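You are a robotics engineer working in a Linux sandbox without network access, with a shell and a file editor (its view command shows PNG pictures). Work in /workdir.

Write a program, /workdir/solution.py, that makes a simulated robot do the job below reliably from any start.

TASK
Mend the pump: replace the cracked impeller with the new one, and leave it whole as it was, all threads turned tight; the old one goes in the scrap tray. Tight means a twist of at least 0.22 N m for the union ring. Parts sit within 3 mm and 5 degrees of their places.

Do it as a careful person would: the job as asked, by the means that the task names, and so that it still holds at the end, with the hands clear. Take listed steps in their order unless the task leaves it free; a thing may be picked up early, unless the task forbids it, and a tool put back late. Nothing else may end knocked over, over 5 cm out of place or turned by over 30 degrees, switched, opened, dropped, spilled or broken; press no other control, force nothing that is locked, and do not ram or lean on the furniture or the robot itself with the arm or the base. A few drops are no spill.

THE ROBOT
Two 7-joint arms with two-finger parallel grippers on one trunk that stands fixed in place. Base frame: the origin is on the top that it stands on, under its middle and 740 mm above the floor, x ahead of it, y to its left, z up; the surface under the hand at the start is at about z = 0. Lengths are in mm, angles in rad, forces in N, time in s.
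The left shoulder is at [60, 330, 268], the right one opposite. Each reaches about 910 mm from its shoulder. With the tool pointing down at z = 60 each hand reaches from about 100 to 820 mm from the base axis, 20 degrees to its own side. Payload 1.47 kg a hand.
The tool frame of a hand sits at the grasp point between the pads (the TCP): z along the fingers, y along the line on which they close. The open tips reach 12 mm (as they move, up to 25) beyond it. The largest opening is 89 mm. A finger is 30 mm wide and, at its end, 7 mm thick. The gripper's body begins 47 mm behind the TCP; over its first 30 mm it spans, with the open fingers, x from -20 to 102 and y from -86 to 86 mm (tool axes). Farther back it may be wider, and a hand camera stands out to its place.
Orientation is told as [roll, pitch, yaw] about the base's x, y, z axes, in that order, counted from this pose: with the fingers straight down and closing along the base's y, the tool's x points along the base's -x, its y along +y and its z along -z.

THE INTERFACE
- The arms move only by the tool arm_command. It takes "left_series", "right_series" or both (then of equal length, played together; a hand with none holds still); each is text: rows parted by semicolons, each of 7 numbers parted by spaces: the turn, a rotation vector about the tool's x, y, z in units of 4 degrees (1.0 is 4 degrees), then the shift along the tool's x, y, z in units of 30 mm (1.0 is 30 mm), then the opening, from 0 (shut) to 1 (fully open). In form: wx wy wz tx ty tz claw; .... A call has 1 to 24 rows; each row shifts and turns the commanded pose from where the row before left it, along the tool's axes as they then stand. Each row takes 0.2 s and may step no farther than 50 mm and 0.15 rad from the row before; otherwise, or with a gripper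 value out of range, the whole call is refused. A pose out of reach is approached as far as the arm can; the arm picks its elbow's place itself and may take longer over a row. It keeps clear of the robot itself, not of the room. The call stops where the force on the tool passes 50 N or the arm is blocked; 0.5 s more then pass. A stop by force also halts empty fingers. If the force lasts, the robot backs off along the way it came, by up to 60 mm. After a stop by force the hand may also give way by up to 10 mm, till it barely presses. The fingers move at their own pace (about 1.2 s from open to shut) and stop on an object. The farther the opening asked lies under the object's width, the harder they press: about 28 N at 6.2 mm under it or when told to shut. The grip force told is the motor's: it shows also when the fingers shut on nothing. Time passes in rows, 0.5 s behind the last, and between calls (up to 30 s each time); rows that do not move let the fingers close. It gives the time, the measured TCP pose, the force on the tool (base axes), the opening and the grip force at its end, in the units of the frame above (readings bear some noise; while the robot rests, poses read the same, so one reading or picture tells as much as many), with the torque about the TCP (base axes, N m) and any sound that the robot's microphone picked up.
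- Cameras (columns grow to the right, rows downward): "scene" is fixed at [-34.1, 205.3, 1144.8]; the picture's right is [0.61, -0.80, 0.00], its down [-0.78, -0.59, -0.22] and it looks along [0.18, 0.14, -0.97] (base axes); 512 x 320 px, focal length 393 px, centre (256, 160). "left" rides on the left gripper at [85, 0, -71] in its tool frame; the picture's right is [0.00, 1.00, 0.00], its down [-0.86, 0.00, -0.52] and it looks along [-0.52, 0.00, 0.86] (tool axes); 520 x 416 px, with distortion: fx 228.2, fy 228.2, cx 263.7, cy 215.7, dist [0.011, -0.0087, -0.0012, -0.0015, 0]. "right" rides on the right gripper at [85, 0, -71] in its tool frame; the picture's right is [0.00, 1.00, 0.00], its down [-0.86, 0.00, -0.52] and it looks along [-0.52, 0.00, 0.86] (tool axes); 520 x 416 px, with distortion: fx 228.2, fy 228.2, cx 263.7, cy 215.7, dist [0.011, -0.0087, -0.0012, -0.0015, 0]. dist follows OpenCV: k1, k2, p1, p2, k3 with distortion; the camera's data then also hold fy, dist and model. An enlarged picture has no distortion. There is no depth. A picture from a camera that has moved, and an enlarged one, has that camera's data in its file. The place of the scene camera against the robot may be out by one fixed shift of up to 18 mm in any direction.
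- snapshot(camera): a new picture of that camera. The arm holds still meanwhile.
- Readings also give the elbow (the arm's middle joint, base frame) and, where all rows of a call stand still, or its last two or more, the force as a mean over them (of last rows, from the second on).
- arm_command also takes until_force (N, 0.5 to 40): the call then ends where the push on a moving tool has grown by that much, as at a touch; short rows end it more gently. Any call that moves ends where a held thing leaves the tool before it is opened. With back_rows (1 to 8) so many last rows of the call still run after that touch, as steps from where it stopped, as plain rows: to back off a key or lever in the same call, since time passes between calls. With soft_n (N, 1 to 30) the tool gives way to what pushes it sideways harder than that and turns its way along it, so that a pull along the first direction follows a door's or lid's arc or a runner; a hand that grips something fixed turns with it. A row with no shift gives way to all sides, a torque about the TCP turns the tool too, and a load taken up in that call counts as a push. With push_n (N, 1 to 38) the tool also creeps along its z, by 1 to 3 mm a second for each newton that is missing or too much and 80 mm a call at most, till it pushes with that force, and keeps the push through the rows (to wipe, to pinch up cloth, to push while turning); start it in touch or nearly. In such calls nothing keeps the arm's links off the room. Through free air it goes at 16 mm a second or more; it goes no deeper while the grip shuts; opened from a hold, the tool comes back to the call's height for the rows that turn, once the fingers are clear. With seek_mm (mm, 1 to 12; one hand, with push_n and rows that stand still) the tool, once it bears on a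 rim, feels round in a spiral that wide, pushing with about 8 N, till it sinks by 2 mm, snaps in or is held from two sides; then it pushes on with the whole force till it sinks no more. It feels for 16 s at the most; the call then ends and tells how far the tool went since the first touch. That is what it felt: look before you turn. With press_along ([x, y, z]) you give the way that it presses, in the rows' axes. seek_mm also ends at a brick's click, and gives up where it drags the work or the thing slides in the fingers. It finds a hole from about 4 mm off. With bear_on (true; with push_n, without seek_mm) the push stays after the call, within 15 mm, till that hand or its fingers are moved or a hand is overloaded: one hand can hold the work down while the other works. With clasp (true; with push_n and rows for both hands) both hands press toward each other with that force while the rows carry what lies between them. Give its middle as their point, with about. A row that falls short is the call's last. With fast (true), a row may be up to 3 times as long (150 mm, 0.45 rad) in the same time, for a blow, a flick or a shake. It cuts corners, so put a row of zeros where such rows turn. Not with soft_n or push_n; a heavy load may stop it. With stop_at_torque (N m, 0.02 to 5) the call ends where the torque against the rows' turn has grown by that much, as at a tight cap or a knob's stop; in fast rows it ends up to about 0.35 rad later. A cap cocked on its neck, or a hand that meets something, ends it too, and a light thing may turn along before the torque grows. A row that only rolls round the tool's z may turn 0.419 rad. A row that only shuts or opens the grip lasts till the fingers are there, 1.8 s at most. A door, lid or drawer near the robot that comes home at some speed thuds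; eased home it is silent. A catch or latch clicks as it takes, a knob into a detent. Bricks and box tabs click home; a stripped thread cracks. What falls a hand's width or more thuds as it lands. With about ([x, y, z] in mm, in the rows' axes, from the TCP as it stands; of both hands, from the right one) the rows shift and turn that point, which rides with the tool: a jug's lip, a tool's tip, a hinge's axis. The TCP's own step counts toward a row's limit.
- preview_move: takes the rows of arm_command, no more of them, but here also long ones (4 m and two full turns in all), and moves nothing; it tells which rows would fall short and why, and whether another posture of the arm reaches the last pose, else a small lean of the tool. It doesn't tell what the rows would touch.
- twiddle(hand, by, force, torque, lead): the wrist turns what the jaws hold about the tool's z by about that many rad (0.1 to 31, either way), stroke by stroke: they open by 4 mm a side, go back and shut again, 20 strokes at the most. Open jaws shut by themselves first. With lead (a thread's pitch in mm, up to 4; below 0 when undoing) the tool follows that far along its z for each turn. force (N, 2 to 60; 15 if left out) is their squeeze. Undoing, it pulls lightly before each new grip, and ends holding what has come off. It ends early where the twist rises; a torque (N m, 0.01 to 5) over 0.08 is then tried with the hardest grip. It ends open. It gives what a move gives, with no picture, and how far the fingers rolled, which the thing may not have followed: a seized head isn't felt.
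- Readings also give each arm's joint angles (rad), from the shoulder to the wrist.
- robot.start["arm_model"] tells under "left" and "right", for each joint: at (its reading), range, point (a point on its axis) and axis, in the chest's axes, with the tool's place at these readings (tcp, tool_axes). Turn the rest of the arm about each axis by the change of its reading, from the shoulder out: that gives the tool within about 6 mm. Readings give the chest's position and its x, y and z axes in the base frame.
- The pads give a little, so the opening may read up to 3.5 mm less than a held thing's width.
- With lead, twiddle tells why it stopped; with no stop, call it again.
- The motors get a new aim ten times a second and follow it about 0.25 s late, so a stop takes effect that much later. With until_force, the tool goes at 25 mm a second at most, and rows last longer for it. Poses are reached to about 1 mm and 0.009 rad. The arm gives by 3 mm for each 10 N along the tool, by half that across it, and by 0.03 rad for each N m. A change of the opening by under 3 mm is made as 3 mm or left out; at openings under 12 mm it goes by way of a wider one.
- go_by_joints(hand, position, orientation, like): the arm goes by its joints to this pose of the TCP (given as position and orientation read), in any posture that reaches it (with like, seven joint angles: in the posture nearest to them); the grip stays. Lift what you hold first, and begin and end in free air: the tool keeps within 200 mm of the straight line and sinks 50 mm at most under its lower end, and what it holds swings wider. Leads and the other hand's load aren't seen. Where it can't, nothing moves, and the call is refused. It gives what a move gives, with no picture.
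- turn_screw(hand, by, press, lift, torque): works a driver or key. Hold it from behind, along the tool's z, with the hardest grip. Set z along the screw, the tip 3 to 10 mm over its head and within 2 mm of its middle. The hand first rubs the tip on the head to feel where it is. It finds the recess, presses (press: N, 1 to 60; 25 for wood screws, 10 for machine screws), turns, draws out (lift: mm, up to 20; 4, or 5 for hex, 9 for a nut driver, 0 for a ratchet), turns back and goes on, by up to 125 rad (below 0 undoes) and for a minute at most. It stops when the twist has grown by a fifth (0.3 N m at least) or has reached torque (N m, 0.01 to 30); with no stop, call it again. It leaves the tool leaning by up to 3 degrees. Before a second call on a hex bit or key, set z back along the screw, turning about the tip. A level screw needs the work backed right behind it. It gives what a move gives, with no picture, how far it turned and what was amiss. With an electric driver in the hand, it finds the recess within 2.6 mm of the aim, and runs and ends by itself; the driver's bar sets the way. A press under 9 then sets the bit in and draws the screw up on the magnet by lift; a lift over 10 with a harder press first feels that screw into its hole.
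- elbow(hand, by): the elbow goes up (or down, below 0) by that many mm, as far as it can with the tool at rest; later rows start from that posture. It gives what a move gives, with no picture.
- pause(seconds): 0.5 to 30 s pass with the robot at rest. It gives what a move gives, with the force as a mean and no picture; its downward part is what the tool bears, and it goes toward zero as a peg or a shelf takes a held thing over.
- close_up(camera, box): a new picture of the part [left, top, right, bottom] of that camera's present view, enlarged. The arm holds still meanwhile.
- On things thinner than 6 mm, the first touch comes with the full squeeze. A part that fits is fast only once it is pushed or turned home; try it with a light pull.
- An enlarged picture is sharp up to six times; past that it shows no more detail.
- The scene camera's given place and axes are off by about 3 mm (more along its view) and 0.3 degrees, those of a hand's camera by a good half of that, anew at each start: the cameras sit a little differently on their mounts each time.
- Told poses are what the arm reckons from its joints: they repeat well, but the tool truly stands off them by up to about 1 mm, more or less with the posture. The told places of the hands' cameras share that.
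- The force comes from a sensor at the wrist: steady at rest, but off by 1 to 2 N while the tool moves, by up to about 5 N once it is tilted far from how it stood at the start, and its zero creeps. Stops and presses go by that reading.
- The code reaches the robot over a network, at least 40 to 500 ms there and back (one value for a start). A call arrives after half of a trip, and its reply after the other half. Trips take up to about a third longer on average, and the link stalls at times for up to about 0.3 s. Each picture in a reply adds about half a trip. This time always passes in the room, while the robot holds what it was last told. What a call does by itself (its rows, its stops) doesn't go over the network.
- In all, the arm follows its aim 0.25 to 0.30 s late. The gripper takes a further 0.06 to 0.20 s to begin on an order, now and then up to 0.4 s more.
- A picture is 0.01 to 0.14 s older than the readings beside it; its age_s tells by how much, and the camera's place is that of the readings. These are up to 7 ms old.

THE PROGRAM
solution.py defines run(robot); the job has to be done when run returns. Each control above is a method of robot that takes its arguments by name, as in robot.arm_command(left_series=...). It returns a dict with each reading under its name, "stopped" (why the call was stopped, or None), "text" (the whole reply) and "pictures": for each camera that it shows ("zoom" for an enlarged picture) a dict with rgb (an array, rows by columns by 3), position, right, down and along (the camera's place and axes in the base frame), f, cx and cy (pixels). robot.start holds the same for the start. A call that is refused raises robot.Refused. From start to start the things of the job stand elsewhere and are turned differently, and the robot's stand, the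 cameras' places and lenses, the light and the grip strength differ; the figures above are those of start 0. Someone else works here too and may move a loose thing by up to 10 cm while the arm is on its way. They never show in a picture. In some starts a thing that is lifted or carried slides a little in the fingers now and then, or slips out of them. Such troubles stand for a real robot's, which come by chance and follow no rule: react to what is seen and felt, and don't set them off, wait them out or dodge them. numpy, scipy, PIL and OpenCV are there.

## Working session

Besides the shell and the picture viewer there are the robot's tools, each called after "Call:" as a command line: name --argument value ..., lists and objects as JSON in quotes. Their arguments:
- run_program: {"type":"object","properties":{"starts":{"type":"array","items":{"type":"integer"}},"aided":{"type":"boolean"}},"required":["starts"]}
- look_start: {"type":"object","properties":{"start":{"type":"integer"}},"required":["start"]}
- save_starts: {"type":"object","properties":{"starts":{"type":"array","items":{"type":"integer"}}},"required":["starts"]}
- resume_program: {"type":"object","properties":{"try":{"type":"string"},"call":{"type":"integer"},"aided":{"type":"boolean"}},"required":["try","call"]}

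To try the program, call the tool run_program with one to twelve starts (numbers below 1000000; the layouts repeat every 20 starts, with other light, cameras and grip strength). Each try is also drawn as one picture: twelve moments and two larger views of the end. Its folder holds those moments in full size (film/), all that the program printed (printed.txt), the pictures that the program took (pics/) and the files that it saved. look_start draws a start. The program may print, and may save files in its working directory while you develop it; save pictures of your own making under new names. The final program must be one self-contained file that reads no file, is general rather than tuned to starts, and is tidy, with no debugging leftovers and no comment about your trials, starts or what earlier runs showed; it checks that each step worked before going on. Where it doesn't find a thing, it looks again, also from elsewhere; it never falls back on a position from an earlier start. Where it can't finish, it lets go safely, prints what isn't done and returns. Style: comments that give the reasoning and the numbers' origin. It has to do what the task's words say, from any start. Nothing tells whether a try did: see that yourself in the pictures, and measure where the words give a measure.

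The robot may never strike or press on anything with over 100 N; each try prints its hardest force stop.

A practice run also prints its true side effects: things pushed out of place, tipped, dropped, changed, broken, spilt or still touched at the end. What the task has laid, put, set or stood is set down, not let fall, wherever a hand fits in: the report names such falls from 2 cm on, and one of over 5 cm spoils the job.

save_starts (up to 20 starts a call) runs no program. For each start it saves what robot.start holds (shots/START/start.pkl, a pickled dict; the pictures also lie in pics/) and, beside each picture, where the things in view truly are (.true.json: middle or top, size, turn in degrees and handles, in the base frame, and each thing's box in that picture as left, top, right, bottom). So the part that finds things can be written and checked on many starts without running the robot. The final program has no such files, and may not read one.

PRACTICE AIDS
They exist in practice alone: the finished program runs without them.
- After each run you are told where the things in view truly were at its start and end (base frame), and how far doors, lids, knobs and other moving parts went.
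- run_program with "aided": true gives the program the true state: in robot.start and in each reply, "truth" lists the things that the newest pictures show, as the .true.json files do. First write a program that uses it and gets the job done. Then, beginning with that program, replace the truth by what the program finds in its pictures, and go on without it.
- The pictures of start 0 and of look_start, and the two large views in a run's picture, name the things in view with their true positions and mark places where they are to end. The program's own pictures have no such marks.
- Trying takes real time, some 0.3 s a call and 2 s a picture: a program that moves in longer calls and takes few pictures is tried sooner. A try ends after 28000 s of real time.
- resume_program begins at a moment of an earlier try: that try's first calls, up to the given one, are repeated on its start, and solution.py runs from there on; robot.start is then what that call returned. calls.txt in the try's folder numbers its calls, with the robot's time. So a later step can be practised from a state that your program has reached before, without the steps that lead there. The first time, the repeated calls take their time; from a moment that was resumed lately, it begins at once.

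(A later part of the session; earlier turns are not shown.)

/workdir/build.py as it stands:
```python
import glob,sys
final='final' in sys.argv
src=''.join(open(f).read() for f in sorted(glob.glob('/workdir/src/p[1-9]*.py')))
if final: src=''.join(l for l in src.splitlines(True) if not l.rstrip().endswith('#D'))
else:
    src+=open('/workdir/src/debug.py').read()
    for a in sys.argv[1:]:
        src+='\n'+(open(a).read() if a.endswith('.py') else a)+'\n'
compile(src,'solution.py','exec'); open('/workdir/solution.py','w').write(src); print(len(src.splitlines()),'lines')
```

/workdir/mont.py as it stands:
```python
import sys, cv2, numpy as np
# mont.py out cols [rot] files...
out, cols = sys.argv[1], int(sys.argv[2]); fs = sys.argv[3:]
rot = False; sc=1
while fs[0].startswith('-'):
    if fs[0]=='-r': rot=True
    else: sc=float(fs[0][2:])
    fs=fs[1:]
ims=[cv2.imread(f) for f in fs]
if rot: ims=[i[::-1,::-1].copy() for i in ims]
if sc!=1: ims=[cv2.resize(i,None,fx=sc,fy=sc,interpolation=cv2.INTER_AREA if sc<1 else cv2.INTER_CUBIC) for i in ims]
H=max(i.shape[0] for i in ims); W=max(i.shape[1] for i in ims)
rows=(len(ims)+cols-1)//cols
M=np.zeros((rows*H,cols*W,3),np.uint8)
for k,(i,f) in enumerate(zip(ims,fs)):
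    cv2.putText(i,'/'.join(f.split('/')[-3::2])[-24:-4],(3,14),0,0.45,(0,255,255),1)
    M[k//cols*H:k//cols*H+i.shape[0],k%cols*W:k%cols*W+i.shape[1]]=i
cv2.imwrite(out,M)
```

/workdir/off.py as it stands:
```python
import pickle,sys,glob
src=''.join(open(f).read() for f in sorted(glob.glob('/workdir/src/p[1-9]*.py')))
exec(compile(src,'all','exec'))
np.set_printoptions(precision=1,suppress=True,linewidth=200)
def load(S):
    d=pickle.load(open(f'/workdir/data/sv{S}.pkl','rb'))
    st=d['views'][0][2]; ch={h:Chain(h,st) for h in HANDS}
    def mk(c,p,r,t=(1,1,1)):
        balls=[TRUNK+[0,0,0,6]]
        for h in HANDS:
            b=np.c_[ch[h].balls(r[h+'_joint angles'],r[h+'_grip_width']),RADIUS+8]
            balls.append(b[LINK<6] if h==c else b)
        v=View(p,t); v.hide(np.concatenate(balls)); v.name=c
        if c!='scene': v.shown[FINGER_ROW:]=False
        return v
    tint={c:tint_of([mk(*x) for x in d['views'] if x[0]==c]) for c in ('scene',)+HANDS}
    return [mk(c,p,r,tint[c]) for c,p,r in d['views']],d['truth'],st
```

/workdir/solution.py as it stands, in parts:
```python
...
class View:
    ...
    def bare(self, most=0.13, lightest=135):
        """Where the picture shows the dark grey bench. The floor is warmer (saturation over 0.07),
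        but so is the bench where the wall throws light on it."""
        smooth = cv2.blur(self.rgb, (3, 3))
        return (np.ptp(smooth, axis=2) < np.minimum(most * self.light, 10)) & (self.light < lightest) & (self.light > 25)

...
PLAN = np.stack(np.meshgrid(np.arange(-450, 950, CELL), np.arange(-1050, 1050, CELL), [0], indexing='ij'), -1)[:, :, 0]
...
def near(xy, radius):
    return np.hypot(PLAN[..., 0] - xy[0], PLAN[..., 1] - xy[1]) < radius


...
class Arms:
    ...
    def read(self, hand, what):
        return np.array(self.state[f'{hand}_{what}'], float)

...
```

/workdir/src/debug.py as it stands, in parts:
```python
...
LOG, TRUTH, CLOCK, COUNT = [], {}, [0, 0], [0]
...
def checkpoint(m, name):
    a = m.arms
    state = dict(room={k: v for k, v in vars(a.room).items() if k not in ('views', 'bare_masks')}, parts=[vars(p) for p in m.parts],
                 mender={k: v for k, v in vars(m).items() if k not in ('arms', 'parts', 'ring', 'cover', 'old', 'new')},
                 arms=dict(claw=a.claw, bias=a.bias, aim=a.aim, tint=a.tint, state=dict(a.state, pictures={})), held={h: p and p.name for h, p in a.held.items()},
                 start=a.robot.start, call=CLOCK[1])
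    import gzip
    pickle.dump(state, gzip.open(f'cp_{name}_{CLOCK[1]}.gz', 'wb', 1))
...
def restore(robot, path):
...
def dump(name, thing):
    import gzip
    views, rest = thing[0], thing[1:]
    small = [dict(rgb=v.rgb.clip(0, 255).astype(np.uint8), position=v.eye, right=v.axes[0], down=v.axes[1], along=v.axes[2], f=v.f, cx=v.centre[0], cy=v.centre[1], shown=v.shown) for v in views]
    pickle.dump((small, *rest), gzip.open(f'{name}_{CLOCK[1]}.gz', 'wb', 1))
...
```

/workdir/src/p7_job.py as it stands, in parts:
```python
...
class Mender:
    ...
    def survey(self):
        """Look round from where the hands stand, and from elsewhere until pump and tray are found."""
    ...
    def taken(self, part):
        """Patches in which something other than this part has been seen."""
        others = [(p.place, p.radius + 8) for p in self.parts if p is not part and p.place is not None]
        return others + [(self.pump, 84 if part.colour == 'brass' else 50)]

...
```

```bash
cd /workdir && cat src/p6_arms.py
```

```text
# ------------------------------------------------------------------ moving and looking

OPENING = 89                # the jaws' largest opening
CARRY = 205                 # TCP height for travel: whatever is held then clears the pump by 20 mm
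LOW = 62                    # a foot this high clears all loose things, and does not bounce far if it slips
ARM_GAP = 35                # the robot may refuse to bring the balls of its two arms closer than this
LEEWAY = 8                  # by so much a gap may be under the safe one where nothing better is to be had
YAWS = np.arange(24) * np.pi / 12


def ball_gap(points, radii, balls):
    """The least gap between each set of balls (..., n, 3) and fixed ones (x, y, z, radius)."""
    gaps = (cdist(points.reshape(-1, 3), balls[:, :3]) - balls[:, 3]).min(1)
    return (gaps.reshape(points.shape[:-1]) - radii).min(-1)


def soft(gap, weight):
    """A gap whose shortfall counts only with this weight."""
    return np.maximum(gap, weight * gap)


def between(a, b, count):
    return a[..., None, :] + (b - a)[..., None, :] * np.linspace(0, 1, count)[:, None]


class Arms:
    """Both arms: their readings, cameras and straight moves, and the planning of longer ones."""

    def __init__(self, robot):
        self.robot, self.state = robot, robot.start
        self.chain = {hand: Chain(hand, robot.start) for hand in HANDS}
        self.claw = {hand: min(1.0, self.read(hand, 'grip_width') / OPENING) for hand in HANDS}
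        self.held = dict.fromkeys(HANDS)
        # Rows count from the commanded pose, which no reading tells: a hand that a grip has pulled
        # aside stays there until it moves again. So it is kept track of here.
        self.aim = {hand: self.pose(hand) for hand in HANDS}
        self.tint = dict.fromkeys(HANDS + ('scene',), (1, 1, 1))
        self.bias = dict.fromkeys(HANDS, np.zeros(3))   # by which a hand's camera misplaces things, in the tool's axes
        self.random = np.random.default_rng(0)
        self.room = None
        self.things = lambda: []        # upright cylinders on the bench: (place, radius, height, how solid)

    def call(self, control, **arguments):
        reply = getattr(self.robot, control)(**arguments)
        if 'left_position' in reply:
            self.state = reply
        watch(self, control, arguments, reply)  #D
        for hand, part in self.held.items():
            if part and self.read(hand, 'grip_width') < part.width - 6:
                self.held[hand], self.aim[hand] = None, self.pose(hand)
                part.place, part.standing = self.place(hand)[:2], False
                raise Lost(part)
        return reply

    def read(self, hand, what):
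        return np.array(self.state[f'{hand}_{what}'], float)

    def place(self, hand):
        return self.read(hand, 'position')

    def axes(self, hand):
        return Rotation.from_euler('xyz', self.read(hand, 'orientation')).as_matrix() @ TOOL_DOWN

    def pose(self, hand):
        return self.place(hand), self.axes(hand)

    def joints(self, hand):
        return self.read(hand, 'joint angles')

    def balls(self, hand):
        return np.column_stack([self.chain[hand].balls(self.joints(hand), self.read(hand, 'grip_width')), RADIUS])

    # ---- pictures

    def robot_balls(self, camera):
        """The parts of the robot that a camera may have in view, a little enlarged."""
        balls = [self.balls(hand)[LINK < (6 if hand == camera else 8)] + [0, 0, 0, 8] for hand in HANDS]
        return np.concatenate(balls + [TRUNK + [0, 0, 0, 4 if camera in HANDS else 12]])

    def view(self, camera, picture, balls):
        view = View(picture, self.tint[camera])
        view.hide(balls)
        if camera in HANDS:
            view.shown[LOAD_ROW if self.held[camera] else FINGER_ROW:] = False
        return view

    def shot(self, camera):
        return camera, self.call('snapshot', camera=camera)['pictures'][camera], self.robot_balls(camera)

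    def look(self, camera):
        return self.view(*self.shot(camera))

    def quarter_turns(self, hand):
        """Yields with the hand as it stands and at each quarter turn from there that is free. Only the
        last joint turns, so the arm stays where it is."""
        yield
        first = self.joints(hand)[6]
        for angle in sorted(wrap(first + np.pi / 2 * np.arange(1, 4)).clip(-2.9, 2.9), key=lambda a: abs(a - first)):
            path = [self.joints(hand), np.append(self.joints(hand)[:6], angle)]
            if not self.room or self.spare(hand, path[:1], between(*path, 30), self.balls(other(hand))).min() > -4:
                self.travel(hand, path)
                yield

    def panorama(self, hand):
        return [self.shot(hand) for _ in self.quarter_turns(hand)]

    def zoom(self, hand, point, half):
        """An enlarged picture of what lies within half mm of a point."""
        lens = self.robot.start['pictures'][hand]
        height, width = np.shape(lens['rgb'])[:2]
        x, y, z = self.axes(hand).T @ (point - self.place(hand)) - CAMERA
        depth = CAMERA_ALONG @ (x, z)
        middle = np.array([lens['cx'], lens['cy']]) + lens['f'] * np.array([y, CAMERA_DOWN @ (x, z)]) / depth
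        size = np.array([1.25, 1]) * np.clip(half * lens['f'] / depth, 36, height / 2 - 1)
        middle = middle.clip(size, [width, height] - size)
        box = [int(v) for v in (*(middle - size), *(middle + size))]
        view = View(self.call('close_up', camera=hand, box=box)['pictures']['zoom'], self.tint[hand])
        view.eye -= self.axes(hand) @ self.bias[hand]
        view.hide(self.robot_balls(hand))
        return view

    # ---- straight moves

    def row(self, hand, turn, by):
        return ' '.join(f'{v:.5f}' for v in (*np.degrees(turn) / 4, *by / 30, self.claw[hand]))

    def barred(self, hand, place, axes):
        """Whether the robot's own guard keeps the hand, opened as it is now, from a pose in any posture."""
        here, now = self.aim[hand]
        row = self.row(hand, Rotation.from_matrix(now.T @ axes).as_rotvec(), now.T @ (place - here))
        return 'no clear posture' in self.call('preview_move', **{f'{hand}_series': row})['text']

    def shift(self, hand, by=(0, 0, 0), turn=(0, 0, 0), step=25, spin=0.14, rows=1, **stops):
        """Shift the tool (base axes) and turn it (its own axes) in even rows of at most step mm
        and spin rad. Gives the reason if the move was stopped."""
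        by, turn, (place, axes) = np.array(by, float), np.array(turn, float), self.aim[hand]
        count = max(rows, math.ceil(np.linalg.norm(by) / step), math.ceil(np.linalg.norm(turn) / spin))
        text = [self.row(hand, turn / count, Rotation.from_rotvec(-turn * i / count).apply(axes.T @ by) / count)
                for i in range(count)]
        self.aim[hand] = place + by, axes @ Rotation.from_rotvec(turn).as_matrix()
        for first in range(0, count, 24):
            stopped = self.call('arm_command', **{f'{hand}_series': '; '.join(text[first:first + 24])}, **stops)['stopped']
            if stopped:
                break
        # A stretched arm gives way by up to 1 mm for each newton; a greater miss means that it could go no farther.
        miss = np.linalg.norm(self.place(hand) - place - by) - np.linalg.norm(self.read(hand, 'wrist_force'))
        if stopped or miss > 6 or 'push_n' in stops:
            self.aim[hand] = self.pose(hand)
            return stopped or 'it fell short'

    def move(self, hand, place, axes=None, **how):
        """Go straight to a pose, upright unless axes are given."""
        here, now = self.aim[hand]
        axes = down(yaw_of(now)) if axes is None else axes
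        return self.shift(hand, place - here, Rotation.from_matrix(now.T @ axes).as_rotvec(), **how)

    def settle(self, hand, place, axes=None):
        """Go to a pose in free air and take out what the first move has missed."""
        axes = down(yaw_of(self.aim[hand][1])) if axes is None else axes
        for _ in range(3):
            stopped = self.move(hand, place, axes)
            self.aim[hand] = self.pose(hand)
            if stopped or np.linalg.norm(self.place(hand) - place) < 0.35:
                return

    def sink(self, hand, height, **how):
        return self.shift(hand, (height - self.aim[hand][0][2]) * UP, **how)

    def rise(self, hand, height=CARRY, **how):
        if self.place(hand)[2] < height - 3:
            return self.sink(hand, height, **how)

    def jaws(self, hand, opening):
        """Set the opening and give the width that the jaws come to."""
        self.claw[hand] = float(np.clip(opening / OPENING, 0, 1))
        self.shift(hand)
        return float(self.read(hand, 'grip_width'))

    # ---- planning

    def gaps(self, hand, q, opening, touching=None, avoid=None):
        """How much more than a safe gap (mm) the postures q keep from each of: the bench, the room, the trunk,
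        the other arm's column (or the balls in avoid), the arm itself, postures to be shunned, and the things.
        A thing at the place touching is what the hand works on, and does not count."""
        chain, part = self.chain[hand], self.held[hand]
        balls = chain.balls(q, opening)
        points, radii = balls[..., ~COLUMN, :], RADIUS[~COLUMN]
        gaps = [(points[..., 2] - radii + 30 * FINGERS[~COLUMN]).min(-1) - 10]
        if part and touching is None:
            place, axes = chain.tool(q)
            load = place + axes[..., 2] * (part.grip - part.radius)
            points, radii = np.concatenate([points, load[..., None, :]], -2), np.append(radii, part.radius + 10)
        arm = self.balls(other(hand))[COLUMN] if avoid is None else avoid
        own = np.linalg.norm(balls[..., LINK >= 6, None, :] - balls[..., None, LINK <= 2, :], axis=-1)
        gaps += [(self.room.distance(points) - radii).min(-1) - 12,
                 ball_gap(points, radii, TRUNK) - 10, ball_gap(points, radii, arm) - ARM_GAP - LEEWAY,
                 (own - RADIUS[LINK >= 6, None] - RADIUS[LINK <= 2]).min((-1, -2)) - 8,
                 200 * (np.minimum(q - chain.range[:, 0], chain.range[:, 1] - q).min(-1) - 0.06),
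                 100 * (q[..., 3] - 0.55),           # the elbow is straight at 0.4 rad
                 soft(chain.elbow_lift(balls), 0.12)]
        for xy, radius, height, solid in self.things():
            if touching is None or apart(xy, touching) > 20:
                out = np.hypot(points[..., 0] - xy[0], points[..., 1] - xy[1]) - radius
                gap = (np.hypot(out.clip(0), (points[..., 2] - height).clip(0)) - radii).min(-1) - 3
                gaps.append(soft(gap, solid))
        return np.stack(gaps, -1)

    def slack(self, *arguments, **options):
        return self.gaps(*arguments, **options).min(-1)

    def spare(self, hand, ends, q, avoid=None):
        """The slack of postures on a way, where no gap needs to be wider than at the ends of that way."""
        opening = self.read(hand, 'grip_width')
        need = np.minimum(4, self.gaps(hand, np.array(ends), opening, avoid=avoid).min(0) - 2)
        return (self.gaps(hand, q, opening, avoid=avoid) - need).min(-1)

    def options(self, hand, xy, low, opening, roll=0, onward=None, like=None, touching=None, tools=down(YAWS)):
        """Ways to work at a place with one of these tool axes, best first: (slack, postures from the travel height
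        straight down to low, then through a turn by roll or a shift by onward). Postures near like are preferred."""
        chain, touching = self.chain[hand], xy if touching is None else touching
        q = np.concatenate([chain.postures(at(xy, low), axes, 30 if len(tools) > 1 else 120) for axes in tools])
        if len(q) == 0:
            return []
        usual, weight = (self.joints(hand), 0.25) if like is None else (like, 3)

        def cost(slack, q):
            change = np.linalg.norm((q - usual) * [1, 1, 1, 1, 1, 1, 0.6], axis=-1)
            return 3 * np.exp(-np.maximum(slack, -60) / 15) + weight * change
        q = q[np.argsort(cost(self.slack(hand, q, opening, touching), q))[:400 if roll else 120]]
        lift = max(0, CARRY - low) * UP
        sweeps = [chain.follow(q, lift, steps=4)[:, ::-1], q[:, None]]
        if roll:
            sweeps.append(chain.follow(q, turn=roll * UP))
            sweeps.append(chain.follow(sweeps[-1][:, -1], lift, steps=2))
        if onward is not None:
            sweeps.append(chain.follow(q, onward, steps=2))
        sweeps = np.concatenate(sweeps, 1)
        slack = self.slack(hand, sweeps, opening, touching).min(1)
        return [(slack[i], sweeps[i]) for i in np.argsort(cost(slack, q))[:40] if slack[i] > -LEEWAY]

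    def path(self, hand, start, goal, avoid=None):
        """Postures to pass through, on straight lines in joint space, or None."""
        ends, count = [start, goal], 8 + int(12 * abs(goal - start).max())
        if self.spare(hand, ends, between(start, goal, count), avoid).min() > 0:
            return ends
        for spread in (0.15, 0.3, 0.5, 0.8, 1.1):
            vias = start + (goal - start) * self.random.uniform(0.2, 0.8, (150, 1)) + self.random.normal(0, spread, (150, 7))
            vias = vias[self.spare(hand, ends, vias, avoid) > 8][:40]
            if len(vias):
                legs = np.concatenate([between(start, vias, count), between(vias, goal, count)], 1)
                length = np.linalg.norm(vias - start, axis=1) + np.linalg.norm(vias - goal, axis=1)
                clear = self.spare(hand, ends, legs, avoid).min(1) > 0
                if clear.any():
                    return [start, vias[clear][length[clear].argmin()], goal]

    def pieces(self, hand, path):
        """The path in pieces so short that the robot has no other way to take between their ends."""
        way = [path[0]]
        for a, b in zip(path, path[1:]):
            size = (abs(b - a) * [1, 1, 1, 1, 1, 1, 0.45]).max() / 0.8
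            if self.held[hand]:
                length = np.linalg.norm(np.diff(self.chain[hand].tool(between(a, b, 9))[0], axis=0), axis=1).sum()
                size = max(1.5 * size, length / 110)
            way += list(between(a, b, 2 + int(size))[1:])
        return way

    def lowered(self, hand, path):
        """The way from the present posture along a path, with the held part no higher than it has to be."""
        chain, part, way = self.chain[hand], self.held[hand], [self.joints(hand)]
        path = self.pieces(hand, path)
        for i, q in enumerate(path):
            lower = chain.follow(q, min(0, LOW + part.grip - chain.tool(q)[0][2]) * UP, steps=3)[::-1]
            legs = [between(way[-1], lower, 8)] + [between(lower, then, 8) for then in path[i + 1:i + 2]]
            clear = self.slack(hand, np.concatenate(legs, 1), part.width).min(1) > 3
            way.append(lower[clear.argmax()] if clear.any() else q)
        return way

    def astray(self, hand, q):
        return np.linalg.norm(self.chain[hand].balls(self.joints(hand), 0) - self.chain[hand].balls(q, 0), axis=1).max()

    def carry(self, hand, q):
        """Take the tool to where it is in posture q, at 100 mm a second, if the arm can follow on its own.
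        A part that slips at the pace of go_by_joints is flung off the bench."""
        (place, axes), (here, now) = self.chain[hand].tool(q), self.aim[hand]
        way = self.chain[hand].follow(self.joints(hand), place - here, Rotation.from_matrix(axes @ now.T).as_rotvec())
        if self.spare(hand, [self.joints(hand), q], way, self.balls(other(hand))).min() > -3:
            return self.move(hand, place, axes, step=20)

    def travel(self, hand, path):
        way = self.pieces(hand, path)[1:]
        for q in way:
            if self.held[hand]:
                if self.carry(hand, q):
                    return False
                if self.astray(hand, q) < (8 if q is way[-1] else 25):
                    continue
            place, axes = self.chain[hand].tool(q)
            try:
                reply = self.call('go_by_joints', hand=hand, position=place.tolist(), like=q.tolist(),
                                  orientation=Rotation.from_matrix(axes @ TOOL_DOWN).as_euler('xyz').tolist())
            except self.robot.Refused:
                note('refused', q)  #D
                return False
            self.aim[hand] = self.pose(hand)
            if reply['stopped'] or self.astray(hand, q) > 40:
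                note('travel ended', reply['stopped'], self.joints(hand) - q)  #D
                return False
        return True

    def make_way(self, hand, swept):
        """See that this idle arm is clear of the balls that the other is going to sweep."""
        chain, now = self.chain[hand], self.joints(hand)

        def gap(q):
            return ball_gap(chain.balls(q, OPENING)[..., ~COLUMN, :], RADIUS[~COLUMN], swept)
        if gap(now) > ARM_GAP + LEEWAY:
            return True
        # Postures near and far with the hand high and roughly downward, half of them with the shoulder turned
        # about. An upright upper arm is left out: there the first and third joints share a turn as they like.
        q = now + self.random.normal(0, [1, 0.6, 0.7, 0.6, 0.3, 0.6, 0], (6000, 7)) * self.random.uniform(0.2, 1.2, (6000, 1))
        q[::2, :3] = wrap(q[::2, :3] * [1, -1, 1] + [np.pi, 0, np.pi])
        place, axes = chain.tool(q)
        q = q[(place[:, 2] > 300) & (axes[:, 2, 2] < -0.7) & (abs(q[:, 1]) > 0.15) & (q[:, 5] > 0.4)][:2000]
        avoid = self.balls(other(hand))
        slack, gaps = self.slack(hand, q, OPENING, avoid=avoid), gap(q)
        cost = 3 * np.exp(-slack.clip(-60) / 20) + 6 * np.exp(-gaps / 80) + 0.4 * np.linalg.norm(q - now, axis=1)
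        q = q[[i for i in np.argsort(cost) if slack[i] > -LEEWAY and gaps[i] > ARM_GAP - 5][:60]]
        if len(q):
            direct = self.spare(hand, [now], between(now, q, 16), avoid).min(1) > 0
            for goal in [*q[:2], *q[direct][:3], *q[2:4]]:
                path = self.path(hand, self.joints(hand), goal, avoid)
                note('make way', hand, goal, self.slack(hand, goal, OPENING, avoid=avoid), gap(goal), path and len(path))  #D
                if path and self.travel(hand, path):
                    return True
        return gap(self.joints(hand)) > ARM_GAP - 15

    def ease(self, hand):
        """Take a hand that could go no farther a small step aside, to where its arm has the most room."""
        steps, now, avoid = 20 * np.pad(circle(12), ((0, 0), (0, 1))), self.joints(hand), self.balls(other(hand))
        q = np.array([now] + [self.chain[hand].follow(now, step, steps=1)[-1] for step in steps])
        best = self.slack(hand, q, self.read(hand, 'grip_width'), avoid=avoid).argmax()
        note('ease', hand, best)  #D
        if best:
            self.shift(hand, steps[best - 1], step=10, until_force=6)

    def visit(self, hand, xy, low, opening, **how):
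        """Bring a hand over xy, ready to go straight down to low. Gives the posture that it will have down there."""
        for each in HANDS:
            if not self.held[each]:
                self.rise(each)
        options = self.options(hand, xy, low, opening, **how)
        for _, sweep in options[:3] + options[3::6]:
            start = self.chain[hand].follow(self.joints(hand), max(0, CARRY - self.place(hand)[2]) * UP)[-1]
            path = self.path(hand, start, sweep[0])
            note('visit', hand, xy, 'slack', _, sweep[4], path and len(path))  #D
            if path:
                path = self.lowered(hand, path) if self.held[hand] else path
                postures = np.concatenate([between(a, b, 2 + 28 // len(path)) for a, b in zip(path, path[1:])] + [sweep])
                balls = self.chain[hand].balls(postures, OPENING)
                swept = np.column_stack([balls.reshape(-1, 3), np.tile(RADIUS + 20 * FINGERS, len(postures))])
                if self.make_way(other(hand), swept):
                    if self.travel(hand, path):
                        return sweep[4]
                    self.ease(hand)
        raise Trouble(f'the {hand} hand finds no way to ({xy[0]:.0f}, {xy[1]:.0f})')

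    def reach(self, *arguments, **how):
        """Visit a place for which there are others to turn to: tells whether the hand has got there."""
        with contextlib.suppress(Trouble):
            self.visit(*arguments, **how)
            return True
        return False
```

```bash
cd /workdir && cat > src/x_survey.py <<'EOF'
def run(robot):
    m = Mender(robot)
    m.choose_hand = lambda: None
    m.survey()
    checkpoint(m, 'survey')
    dump('sviews', (m.arms.room.views, m.taken(m.new), m.new.name, TRUTH.get('new impeller')))
    t = TRUTH.get('new impeller')
    print('new', m.new.place, t and t['centre'][:2])
EOF
python build.py; cat t_room.py | head -40; cat v_sv.py | head -40
```

```text
1718 lines
from off import *
import time
ims=[]
for S in range(20):
    V,T,st=load(S); t0=time.time()
    R=Room(V); P=R.pumps(); tr=R.tray()
    tp=np.array(T['union ring']['centre'][:2]); ti=np.array(T['new impeller']['centre'][:2]); tt=np.array(T['scrap']['top'][:2])
    R.map_obstacles([(P[0],85),(tt,90),(np.array([60,330]),70),(np.array([60,-330]),70),(np.zeros(2),60)])
    I=R.impellers()
    print(S,'pump-wall',(R.wall[1]-tp@R.wall[0]).round(),'pump',[p-tp for p in P],'imp',[p-ti for p in I],'tray',tr-tt if tr is not None else None,'wall',np.degrees(np.arctan2(*R.wall[0][::-1])).round(),R.wall[1].round(),round(time.time()-t0,1))
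    H=((R.field==0).sum(2)*10) if R.field is not None else np.zeros((140,210))
    H=np.kron(H,np.ones((2,2)))
    im=np.zeros(R.bare.shape+(3,),np.uint8); im[(R.margin>0)]=(60,60,60); im[R.bare]=(110,110,110); im[(R.margin>0)&(R.seen==0)]=(80,0,0)
    im[H>0]=cv2.applyColorMap((H*0.85).astype(np.uint8),cv2.COLORMAP_JET)[H>0]
    im[abs(PLAN[...,:2]@R.wall[0]-R.wall[1])<5]=(0,0,255)
    for p,c in ((tp,(0,255,0)),(ti,(255,255,255)),(tt,(0,0,255)),((60,330),(255,255,0)),((60,-330),(255,255,0))): im[near(np.array(p),16)]=c
    im=im[::-1,::-1].copy(); cv2.putText(im,str(S),(3,14),0,0.5,(0,255,255),1); ims.append(im)
cv2.imwrite('pics/m.png',np.vstack([np.hstack(ims[i:i+4]) for i in range(0,20,4)]))
import pickle,sys,cv2,numpy as np
def show(S,out):
    d=pickle.load(open(f'data/sv{S}.pkl','rb'))
    ims=[]
    for c,p,r in d['views']:
        im=p['rgb'][:,:,::-1].copy()
        im=cv2.resize(im,(520,416)) if c=='scene' else im
        cv2.putText(im,f'{S} {c}',(3,14),0,0.5,(0,255,255),1); ims.append(im)
    M=np.vstack([np.hstack(ims[i*3:i*3+3]) for i in range(3)])
    cv2.imwrite(out,M)
    for k,t in d['truth'].items(): print(k,{a:b for a,b in t.items() if a not in('name','box')})
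    for c,p,r in d['views']: print(c,np.round(p['position']),np.round(p['along'],2))
show(int(sys.argv[1]),'pics/sv.png')
```

Call:
run_program --starts '[121]' --aided true

```text
start 121: the program ran to its end; ended at 1869 s after 878 calls; force stops 1, the hardest at 70 N; side effects: none; picture: runs/052_start121/film.png
truly, at the start (base frame, mm): new impeller middle [105.0, 12.0, 24.0], turned 66.0 degrees; pump cover middle [113.0, -99.0, 133.0], turned 135.0 degrees; union ring middle [113.0, -99.0, 111.0], turned 135.0 degrees; scrap top [640.0, -222.0, 4.0], turned 134.0 degrees
truly, at the end (base frame, mm): new impeller middle [113.0, -99.0, 102.0], turned 55.0 degrees; pump cover middle [114.0, -99.0, 133.0], turned 143.0 degrees; union ring middle [113.0, -99.0, 111.0], turned 135.0 degrees; cracked impeller middle [638.0, -223.0, 28.0], turned 40.0 degrees; scrap top [640.0, -222.0, 4.0], turned 134.0 degrees; leaflet middle [-190.0, -150.0, 133.0], turned 115.0 degrees
The cover has slipped out of the fingers.
The pump is mended and the cracked impeller is in the scrap tray.
calls 868 time 1869.0
```

```bash
cd /workdir && cat lg.py; grep -v -E "undo|screw|visit|over " runs/052_start121/log.txt | cut -c1-230 | head -120
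```

```text
import sys,glob,re
# lg.py first_run_number [regex to keep | -regex to drop]
n=sys.argv[1].split('-'); pat=sys.argv[2] if len(sys.argv)>2 else '-undo|screw|visit|pull'
for d in sorted(glob.glob('runs/*')):
    k=int(d[5:8])
    if int(n[0])<=k<=int(n[-1]):
        try: L=open(d+'/log.txt').read().splitlines()
        except FileNotFoundError: L=[]
        L=[l for l in L if (not re.search(pat[1:],l) if pat[0]=='-' else re.search(pat,l))]
        if L: print('==',d)
        for l in L: print(re.sub(r' +',' ',l.replace('array',''))[:int(sys.argv[3]) if len(sys.argv)>3 else 170])
 15    21 survey [120. -95.] [ 637.5  -222.5     2.36] [-260.  125.]
 15    21 make way left [ 1.29 -0.25  1.16  1.77  0.    1.59  2.47] 78.85 263.88 None
 15    21 make way left [ 1.26 -0.28  1.32  1.91 -0.04  1.98  2.47] 104.27 261.61 None
 15    21 make way left [ 0.31 -0.28 -0.16  1.94  0.02  1.57  2.47] 104.27 202.47 2
 22    36 measure union ring [ 113.23 -100.07] 0.98 off (array([ 0.23, -1.07]), 0) k01m
 24    37 measure union ring [ 113.22 -100.22] 0.98 off (array([ 0.22, -1.22]), 0) k02m
 30    48 feel union ring 144.50 0.50
 87   157 bias [-1.31 -0.19  0.  ] pump off (array([0.4, 0.1]), 0)
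 94   167 ground [300. -70.] 101 101 305 true (array([ 0.29, -0.4 ,  1.2 ]), 1)
 97   175 set down union ring [0.5 0.6 1.6] [-0.4  0.   0.7]
113   208 pull [112.9 -97.9 206.5] [ 0.1  0.4 -0.2]
121   218 ground [205.  65.] 206 206 305 true (array([ 0.02, -0.25,  0.3 ]), 0)
132   244 feel cracked impeller 150.40 -0.60
140   259 pull [113.  -98.9 183.7] [ 0.2  0.3 -0.1]
153   279 ground [ 637.5 -222.5] 66 66 76 true (array([0.17, 0.31, 1.1 ]), 1)
156   286 set down cracked impeller [-0.1 -0.4  1. ] [0.  0.4 1. ]
159   292 make way left [-2.63  0.8   2.69  2.2  -0.12  1.41  2.46] 60.73 61.66 2
175   324 make way right [-0.39 -0.48 -0.16  1.62 -0.6   2.29  2.25] 48.66 237.33 3
190   356 locate new impeller [-265.  125.   20.] [-243.65  114.3    11.16] [-0.94  0.24  0.24] low 0.00 ov 0.34 (array([-371.2 ,  108.12]), 0) k03l
200   376 locate new impeller [-230.   75.   20.] [-264.13   96.62   24.18] [ 0.03  0.93 -0.36] low 0.00 ov 0.37 (array([-368.39,  107.01]), 0) k07l
200   376 make way left [ 2.63 -0.99  0.8   2.43  0.76  1.16  2.08] 65.40 50.00 2
215   406 make way right [ 0.35  0.18  0.37  1.49 -0.66  1.03 -2.01] 77.30 335.35 3
226   431 locate new impeller [-250.  130.   20.] [-287.02   97.74   11.16] [0.67 0.7  0.24] low 0.00 ov 0.37 (array([-375.92,  102.55]), 0) k11l
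226   431 make way left [ 2.35 -0.67  0.71  2.27  0.66  1.1  -2.33] 107.96 99.78 2
237   453 locate new impeller [-215.   75.   20.] [-261.41   89.27   24.18] [ 0.    0.93 -0.36] low 0.00 ov 0.39 (array([-366.37,   99.67]), 0) k15l
237   453 make way right [-0.06  0.6   1.43  1.19 -0.82  1.34  2.86] 26.47 311.38 3
252   488    > go_by_joints ['stops so far: 1, the hardest at 70 N', 'stopped (left hand): the force on the tool passed its limit at 70 N (the readings are from after the stop); the commanded pose is now the measured one']
252   488 travel ended stopped (left hand): the force on the tool passed its limit at 70 N (the readings are from after the stop); the commanded pose is now the measured one [ 0.03 -0.02 -0.03 -0.13  0.    0.01  0.09]
252   488 ease left 3
253   490    > arm_command ['stops so far: 1, the hardest at 70 N']
254   492    > go_by_joints ['stops so far: 1, the hardest at 70 N']
255   494    > arm_command ['stops so far: 1, the hardest at 70 N']
257   497    > go_by_joints ['stops so far: 1, the hardest at 70 N']
259   500    > go_by_joints ['stops so far: 1, the hardest at 70 N']
261   504    > go_by_joints ['stops so far: 1, the hardest at 70 N']
262   504 locate new impeller [-290.  105.   20.] [-225.14   57.54   11.16] [-0.97  0.09  0.24] low 0.00 ov 0.25 (array([-353.33,   47.64]), 0) k19l
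263   508    > go_by_joints ['stops so far: 1, the hardest at 70 N']
264   509    > go_by_joints ['stops so far: 1, the hardest at 70 N']
265   510    > arm_command ['stops so far: 1, the hardest at 70 N']
267   514    > go_by_joints ['stops so far: 1, the hardest at 70 N']
269   518    > go_by_joints ['stops so far: 1, the hardest at 70 N']
271   521    > go_by_joints ['stops so far: 1, the hardest at 70 N']
272   521 locate new impeller [-285.  480.   20.] [-256.66  564.24   11.16] [-0.56 -0.79  0.24] low 0.00 ov 0.21 (array([-375.13,  533.24]), 0) k23l
273   526    > go_by_joints ['stops so far: 1, the hardest at 70 N']
274   528    > arm_command ['stops so far: 1, the hardest at 70 N']
276   532    > go_by_joints ['stops so far: 1, the hardest at 70 N']
278   535    > go_by_joints ['stops so far: 1, the hardest at 70 N']
280   538    > go_by_joints ['stops so far: 1, the hardest at 70 N']
283   544    > go_by_joints ['stops so far: 1, the hardest at 70 N']
284   546    > go_by_joints ['stops so far: 1, the hardest at 70 N']
285   547    > arm_command ['stops so far: 1, the hardest at 70 N']
287   551    > go_by_joints ['stops so far: 1, the hardest at 70 N']
289   554    > go_by_joints ['stops so far: 1, the hardest at 70 N']
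291   558    > go_by_joints ['stops so far: 1, the hardest at 70 N']
292   558 locate new impeller [-245.   75.   20.] [-311.47   71.09   11.16] [ 0.52 -0.82  0.24] low 0.00 ov 0.33 (array([-403.99,   39.43]), 0) k27l
293   562    > go_by_joints ['stops so far: 1, the hardest at 70 N']
294   563    > arm_command ['stops so far: 1, the hardest at 70 N']
296   566    > go_by_joints ['stops so far: 1, the hardest at 70 N']
298   570    > go_by_joints ['stops so far: 1, the hardest at 70 N']
300   573    > go_by_joints ['stops so far: 1, the hardest at 70 N']
301   573 locate new impeller [-190.   45.   20.] [-211.66   52.55   24.18] [ 0.02  0.93 -0.36] low 0.00 ov 0.38 (array([-316.22,   62.95]), 0) k31l
302   578    > go_by_joints ['stops so far: 1, the hardest at 70 N']
303   580    > go_by_joints ['stops so far: 1, the hardest at 70 N']
304   581    > arm_command ['stops so far: 1, the hardest at 70 N']
306   585    > go_by_joints ['stops so far: 1, the hardest at 70 N']
308   588    > go_by_joints ['stops so far: 1, the hardest at 70 N']
310   592    > go_by_joints ['stops so far: 1, the hardest at 70 N']
312   592 make way left [ 2.32 -0.63  0.71  2.36  0.59  0.83 -2.08] 132.18 131.31 2
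313   595    > go_by_joints ['stops so far: 1, the hardest at 70 N']
314   597    > go_by_joints ['stops so far: 1, the hardest at 70 N']
315   599    > go_by_joints ['stops so far: 1, the hardest at 70 N']
316   600    > go_by_joints ['stops so far: 1, the hardest at 70 N']
316   600 refused [ 0.94  1.3   1.88  1.91 -1.21  1.76 -2.83]
316   600 ease right 6
317   602    > arm_command ['stops so far: 1, the hardest at 70 N']
318   604    > go_by_joints ['stops so far: 1, the hardest at 70 N']
318   604 refused [ 0.94  1.3   1.88  1.91 -1.21  1.76 -1.78]
318   604 ease right 1
319   606    > arm_command ['stops so far: 1, the hardest at 70 N']
320   609    > go_by_joints ['stops so far: 1, the hardest at 70 N']
320   609 refused [ 0.94  1.3   1.88  1.91 -1.21  1.76 -0.73]
320   609 ease right 4
321   611    > arm_command ['stops so far: 1, the hardest at 70 N']
322   613    > go_by_joints ['stops so far: 1, the hardest at 70 N']
322   613 refused [ 0.94  1.3   1.88  1.91 -1.21  1.76  0.31]
322   613 ease right 6
323   615    > arm_command ['stops so far: 1, the hardest at 70 N']
323   615 refused [ 0.89  1.14  1.8   1.93 -1.09  1.62  0.52]
323   615 ease right 0
323   615 refused [ 0.86  1.01  1.73  1.94 -0.99  1.51  0.73]
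323   615 ease right 0
323   615 make way right [ 0.12  0.31  0.94  1.37 -0.75  0.98 -0.73] 73.05 293.61 3
324   620    > go_by_joints ['stops so far: 1, the hardest at 70 N']
325   622    > go_by_joints ['stops so far: 1, the hardest at 70 N']
326   624    > go_by_joints ['stops so far: 1, the hardest at 70 N']
327   626    > go_by_joints ['stops so far: 1, the hardest at 70 N']
328   628    > go_by_joints ['stops so far: 1, the hardest at 70 N']
329   630    > arm_command ['stops so far: 1, the hardest at 70 N']
331   634    > go_by_joints ['stops so far: 1, the hardest at 70 N']
333   637    > go_by_joints ['stops so far: 1, the hardest at 70 N']
335   641    > go_by_joints ['stops so far: 1, the hardest at 70 N']
336   641 locate new impeller [-200.   80.   20.] [-220.17  110.81   11.16] [-0.06 -0.97  0.24] low 0.00 ov 0.34 (array([-326.65,   75.57]), 0) k35l
337   648    > go_by_joints ['stops so far: 1, the hardest at 70 N']
338   649    > arm_command ['stops so far: 1, the hardest at 70 N']
340   652    > go_by_joints ['stops so far: 1, the hardest at 70 N']
342   656    > go_by_joints ['stops so far: 1, the hardest at 70 N']
344   659    > go_by_joints ['stops so far: 1, the hardest at 70 N']
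345   659 locate new impeller [-260.   80.   20.] [-283.41   51.78    0.  ] [0. 0. 1.] low 0.00 ov 0.29 (array([-388.41,   39.78]), 0) k39l
345   659 make way left [ 1.76 -1.    1.07  2.5   0.44  0.68 -2.08] 82.90 53.42 2
346   664    > go_by_joints ['stops so far: 1, the hardest at 70 N']
347   666    > go_by_joints ['stops so far: 1, the hardest at 70 N']
348   667    > arm_command ['stops so far: 1, the hardest at 70 N']
350   667 make way left [ 2.25 -1.12  0.8   2.45  0.53  0.91 -2.03] 19.88 61.44 2
351   670    > go_by_joints ['stops so far: 1, the hardest at 70 N']
352   672    > go_by_joints ['stops so far: 1, the hardest at 70 N']
353   674    > go_by_joints ['stops so far: 1, the hardest at 70 N']
354   675    > arm_command ['stops so far: 1, the hardest at 70 N']
355   675 refused [ 0.87  1.03  1.72  1.9  -1.02  1.53 -1.91]
356   675 refused [ 0.87  1.03  1.72  1.9  -1.02  1.53  1.23]
357   675 refused [ 0.87  1.03  1.72  1.9  -1.02  1.53  1.23]
```

```bash
cd /workdir && ls runs/052_start121 | grep -v "^k" | tr '\n' ' '; grep -E "^(24[6-9]|25[0-4]) " runs/052_start121/trace.txt | cut -c1-220
cat > t_show.py <<'EOF'
import sys
exec(open('/workdir/solution.py').read())
import gzip,glob
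def draw(R, marks=()):
    H=((R.field==0).sum(2)*10) if R.field is not None else np.zeros((140,210))
    H=np.kron(H,np.ones((2,2)))
    im=np.zeros(R.bare.shape+(3,),np.uint8); im[(R.margin>0)]=(60,60,60); im[R.bare]=(110,110,110); im[(R.margin>0)&(R.seen==0)]=(80,0,0)
    im[R.covered]=(200,0,200)
    im[H>0]=cv2.applyColorMap((H*0.85).astype(np.uint8),cv2.COLORMAP_JET)[H>0]
    im[abs(PLAN[...,:2]@R.wall[0]-R.wall[1])<3]=(0,0,255)
    for p,c in list(marks)+[((60,330),(255,255,0)),((60,-330),(255,255,0)),((0,0),(255,255,0))]:
        if p is not None: im[near(np.array(p),12)]=c
    return im[::-1,::-1].copy()
if __name__=='__main__':
    m=restore(type('R',(),{})(),sys.argv[1])
    cv2.imwrite('/tmp/map.png',cv2.resize(draw(m.arms.room,[(m.pump,(0,255,0)),(m.new.place,(255,255,255))]),None,fx=3,fy=3,interpolation=0))
EOF
python t_show.py 'runs/052_start121/cp_held_uni*'; python mont.py /tmp/m1.png 3 $(ls runs/052_start121/pics/0{0[1-9],1}*.png)
```

```text
calls.txt cp_held_cov_113.gz cp_held_cov_754.gz cp_held_cra_140.gz cp_held_new_671.gz cp_held_uni_784.gz cp_held_uni_87.gz film film.png log.txt pics printed.txt solution.py trace.txt views_175.gz views_215.gz views_250.gz views_282.gz views_312.gz views_350.gz views_402.gz views_436.gz views_469.gz views_515.gz views_599.gz views_649.gz views_735.gz 246 476.2 go_ l n1 [0.0 0.0 0.0 | 0.0 0.0 0.0]  p -399.3 0.1 329.3 o 0.4 0.0 59.8 F -0.4 0.6 -0.3 T -0.08 -0.05 0.01 w 88.8 g 0 q 2.05 0.36 0.61 1.35 -0.20 1.49 0.55 
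248 479.7 go_ l n1 [0.0 0.0 0.0 | 0.0 0.0 0.0]  p -398.9 -0.0 329.3 o 0.1 -0.4 149.5 F -0.5 0.3 -0.1 T -0.03 -0.08 0.00 w 88.8 g 0 q 2.05 0.36 0.60 1.35 -0.20 1.49 2.11 
251 486.2 go_ l n1 [0.0 0.0 0.0 | 0.0 0.0 0.0]  p -357.5 62.6 303.2 o 3.2 4.7 129.7 F -0.5 0.9 -0.2 T -0.12 -0.06 0.02 w 88.8 g 0 q 1.95 0.02 0.67 1.81 -0.11 1.27 1.77 
252 488.0 go_ l n1 [0.0 0.0 0.0 | 0.0 0.0 0.0]  p -327.2 86.0 268.8 o 7.7 2.2 109.9 F -0.6 0.7 0.4 T -0.11 -0.09 0.02 w 88.8 g 0 q 1.91 -0.21 0.62 2.14 0.14 1.03 1.24 STOP
253 489.9 arm l n2 [0.0 0.0 0.0 | -12.9 -15.1 -2.5] {'until_force': 6} p -317.4 103.6 268.8 o 7.0 2.3 109.9 F -1.5 0.1 0.3 T -0.08 -0.05 0.02 w 88.8 g 0 q 1.93 -0.27 0.62 2.19 0.17 1.06 1.24 
254 492.5 go_ l n1 [0.0 0.0 0.0 | 0.0 0.0 0.0]  p -295.6 102.0 219.1 o 1.7 0.0 -165.9 F -6.9 -1.6 23.7 T -0.41 -0.81 -0.55 w 89.5 g 2 q 1.52 -0.29 1.00 2.23 0.25 1.07 2.62 
```

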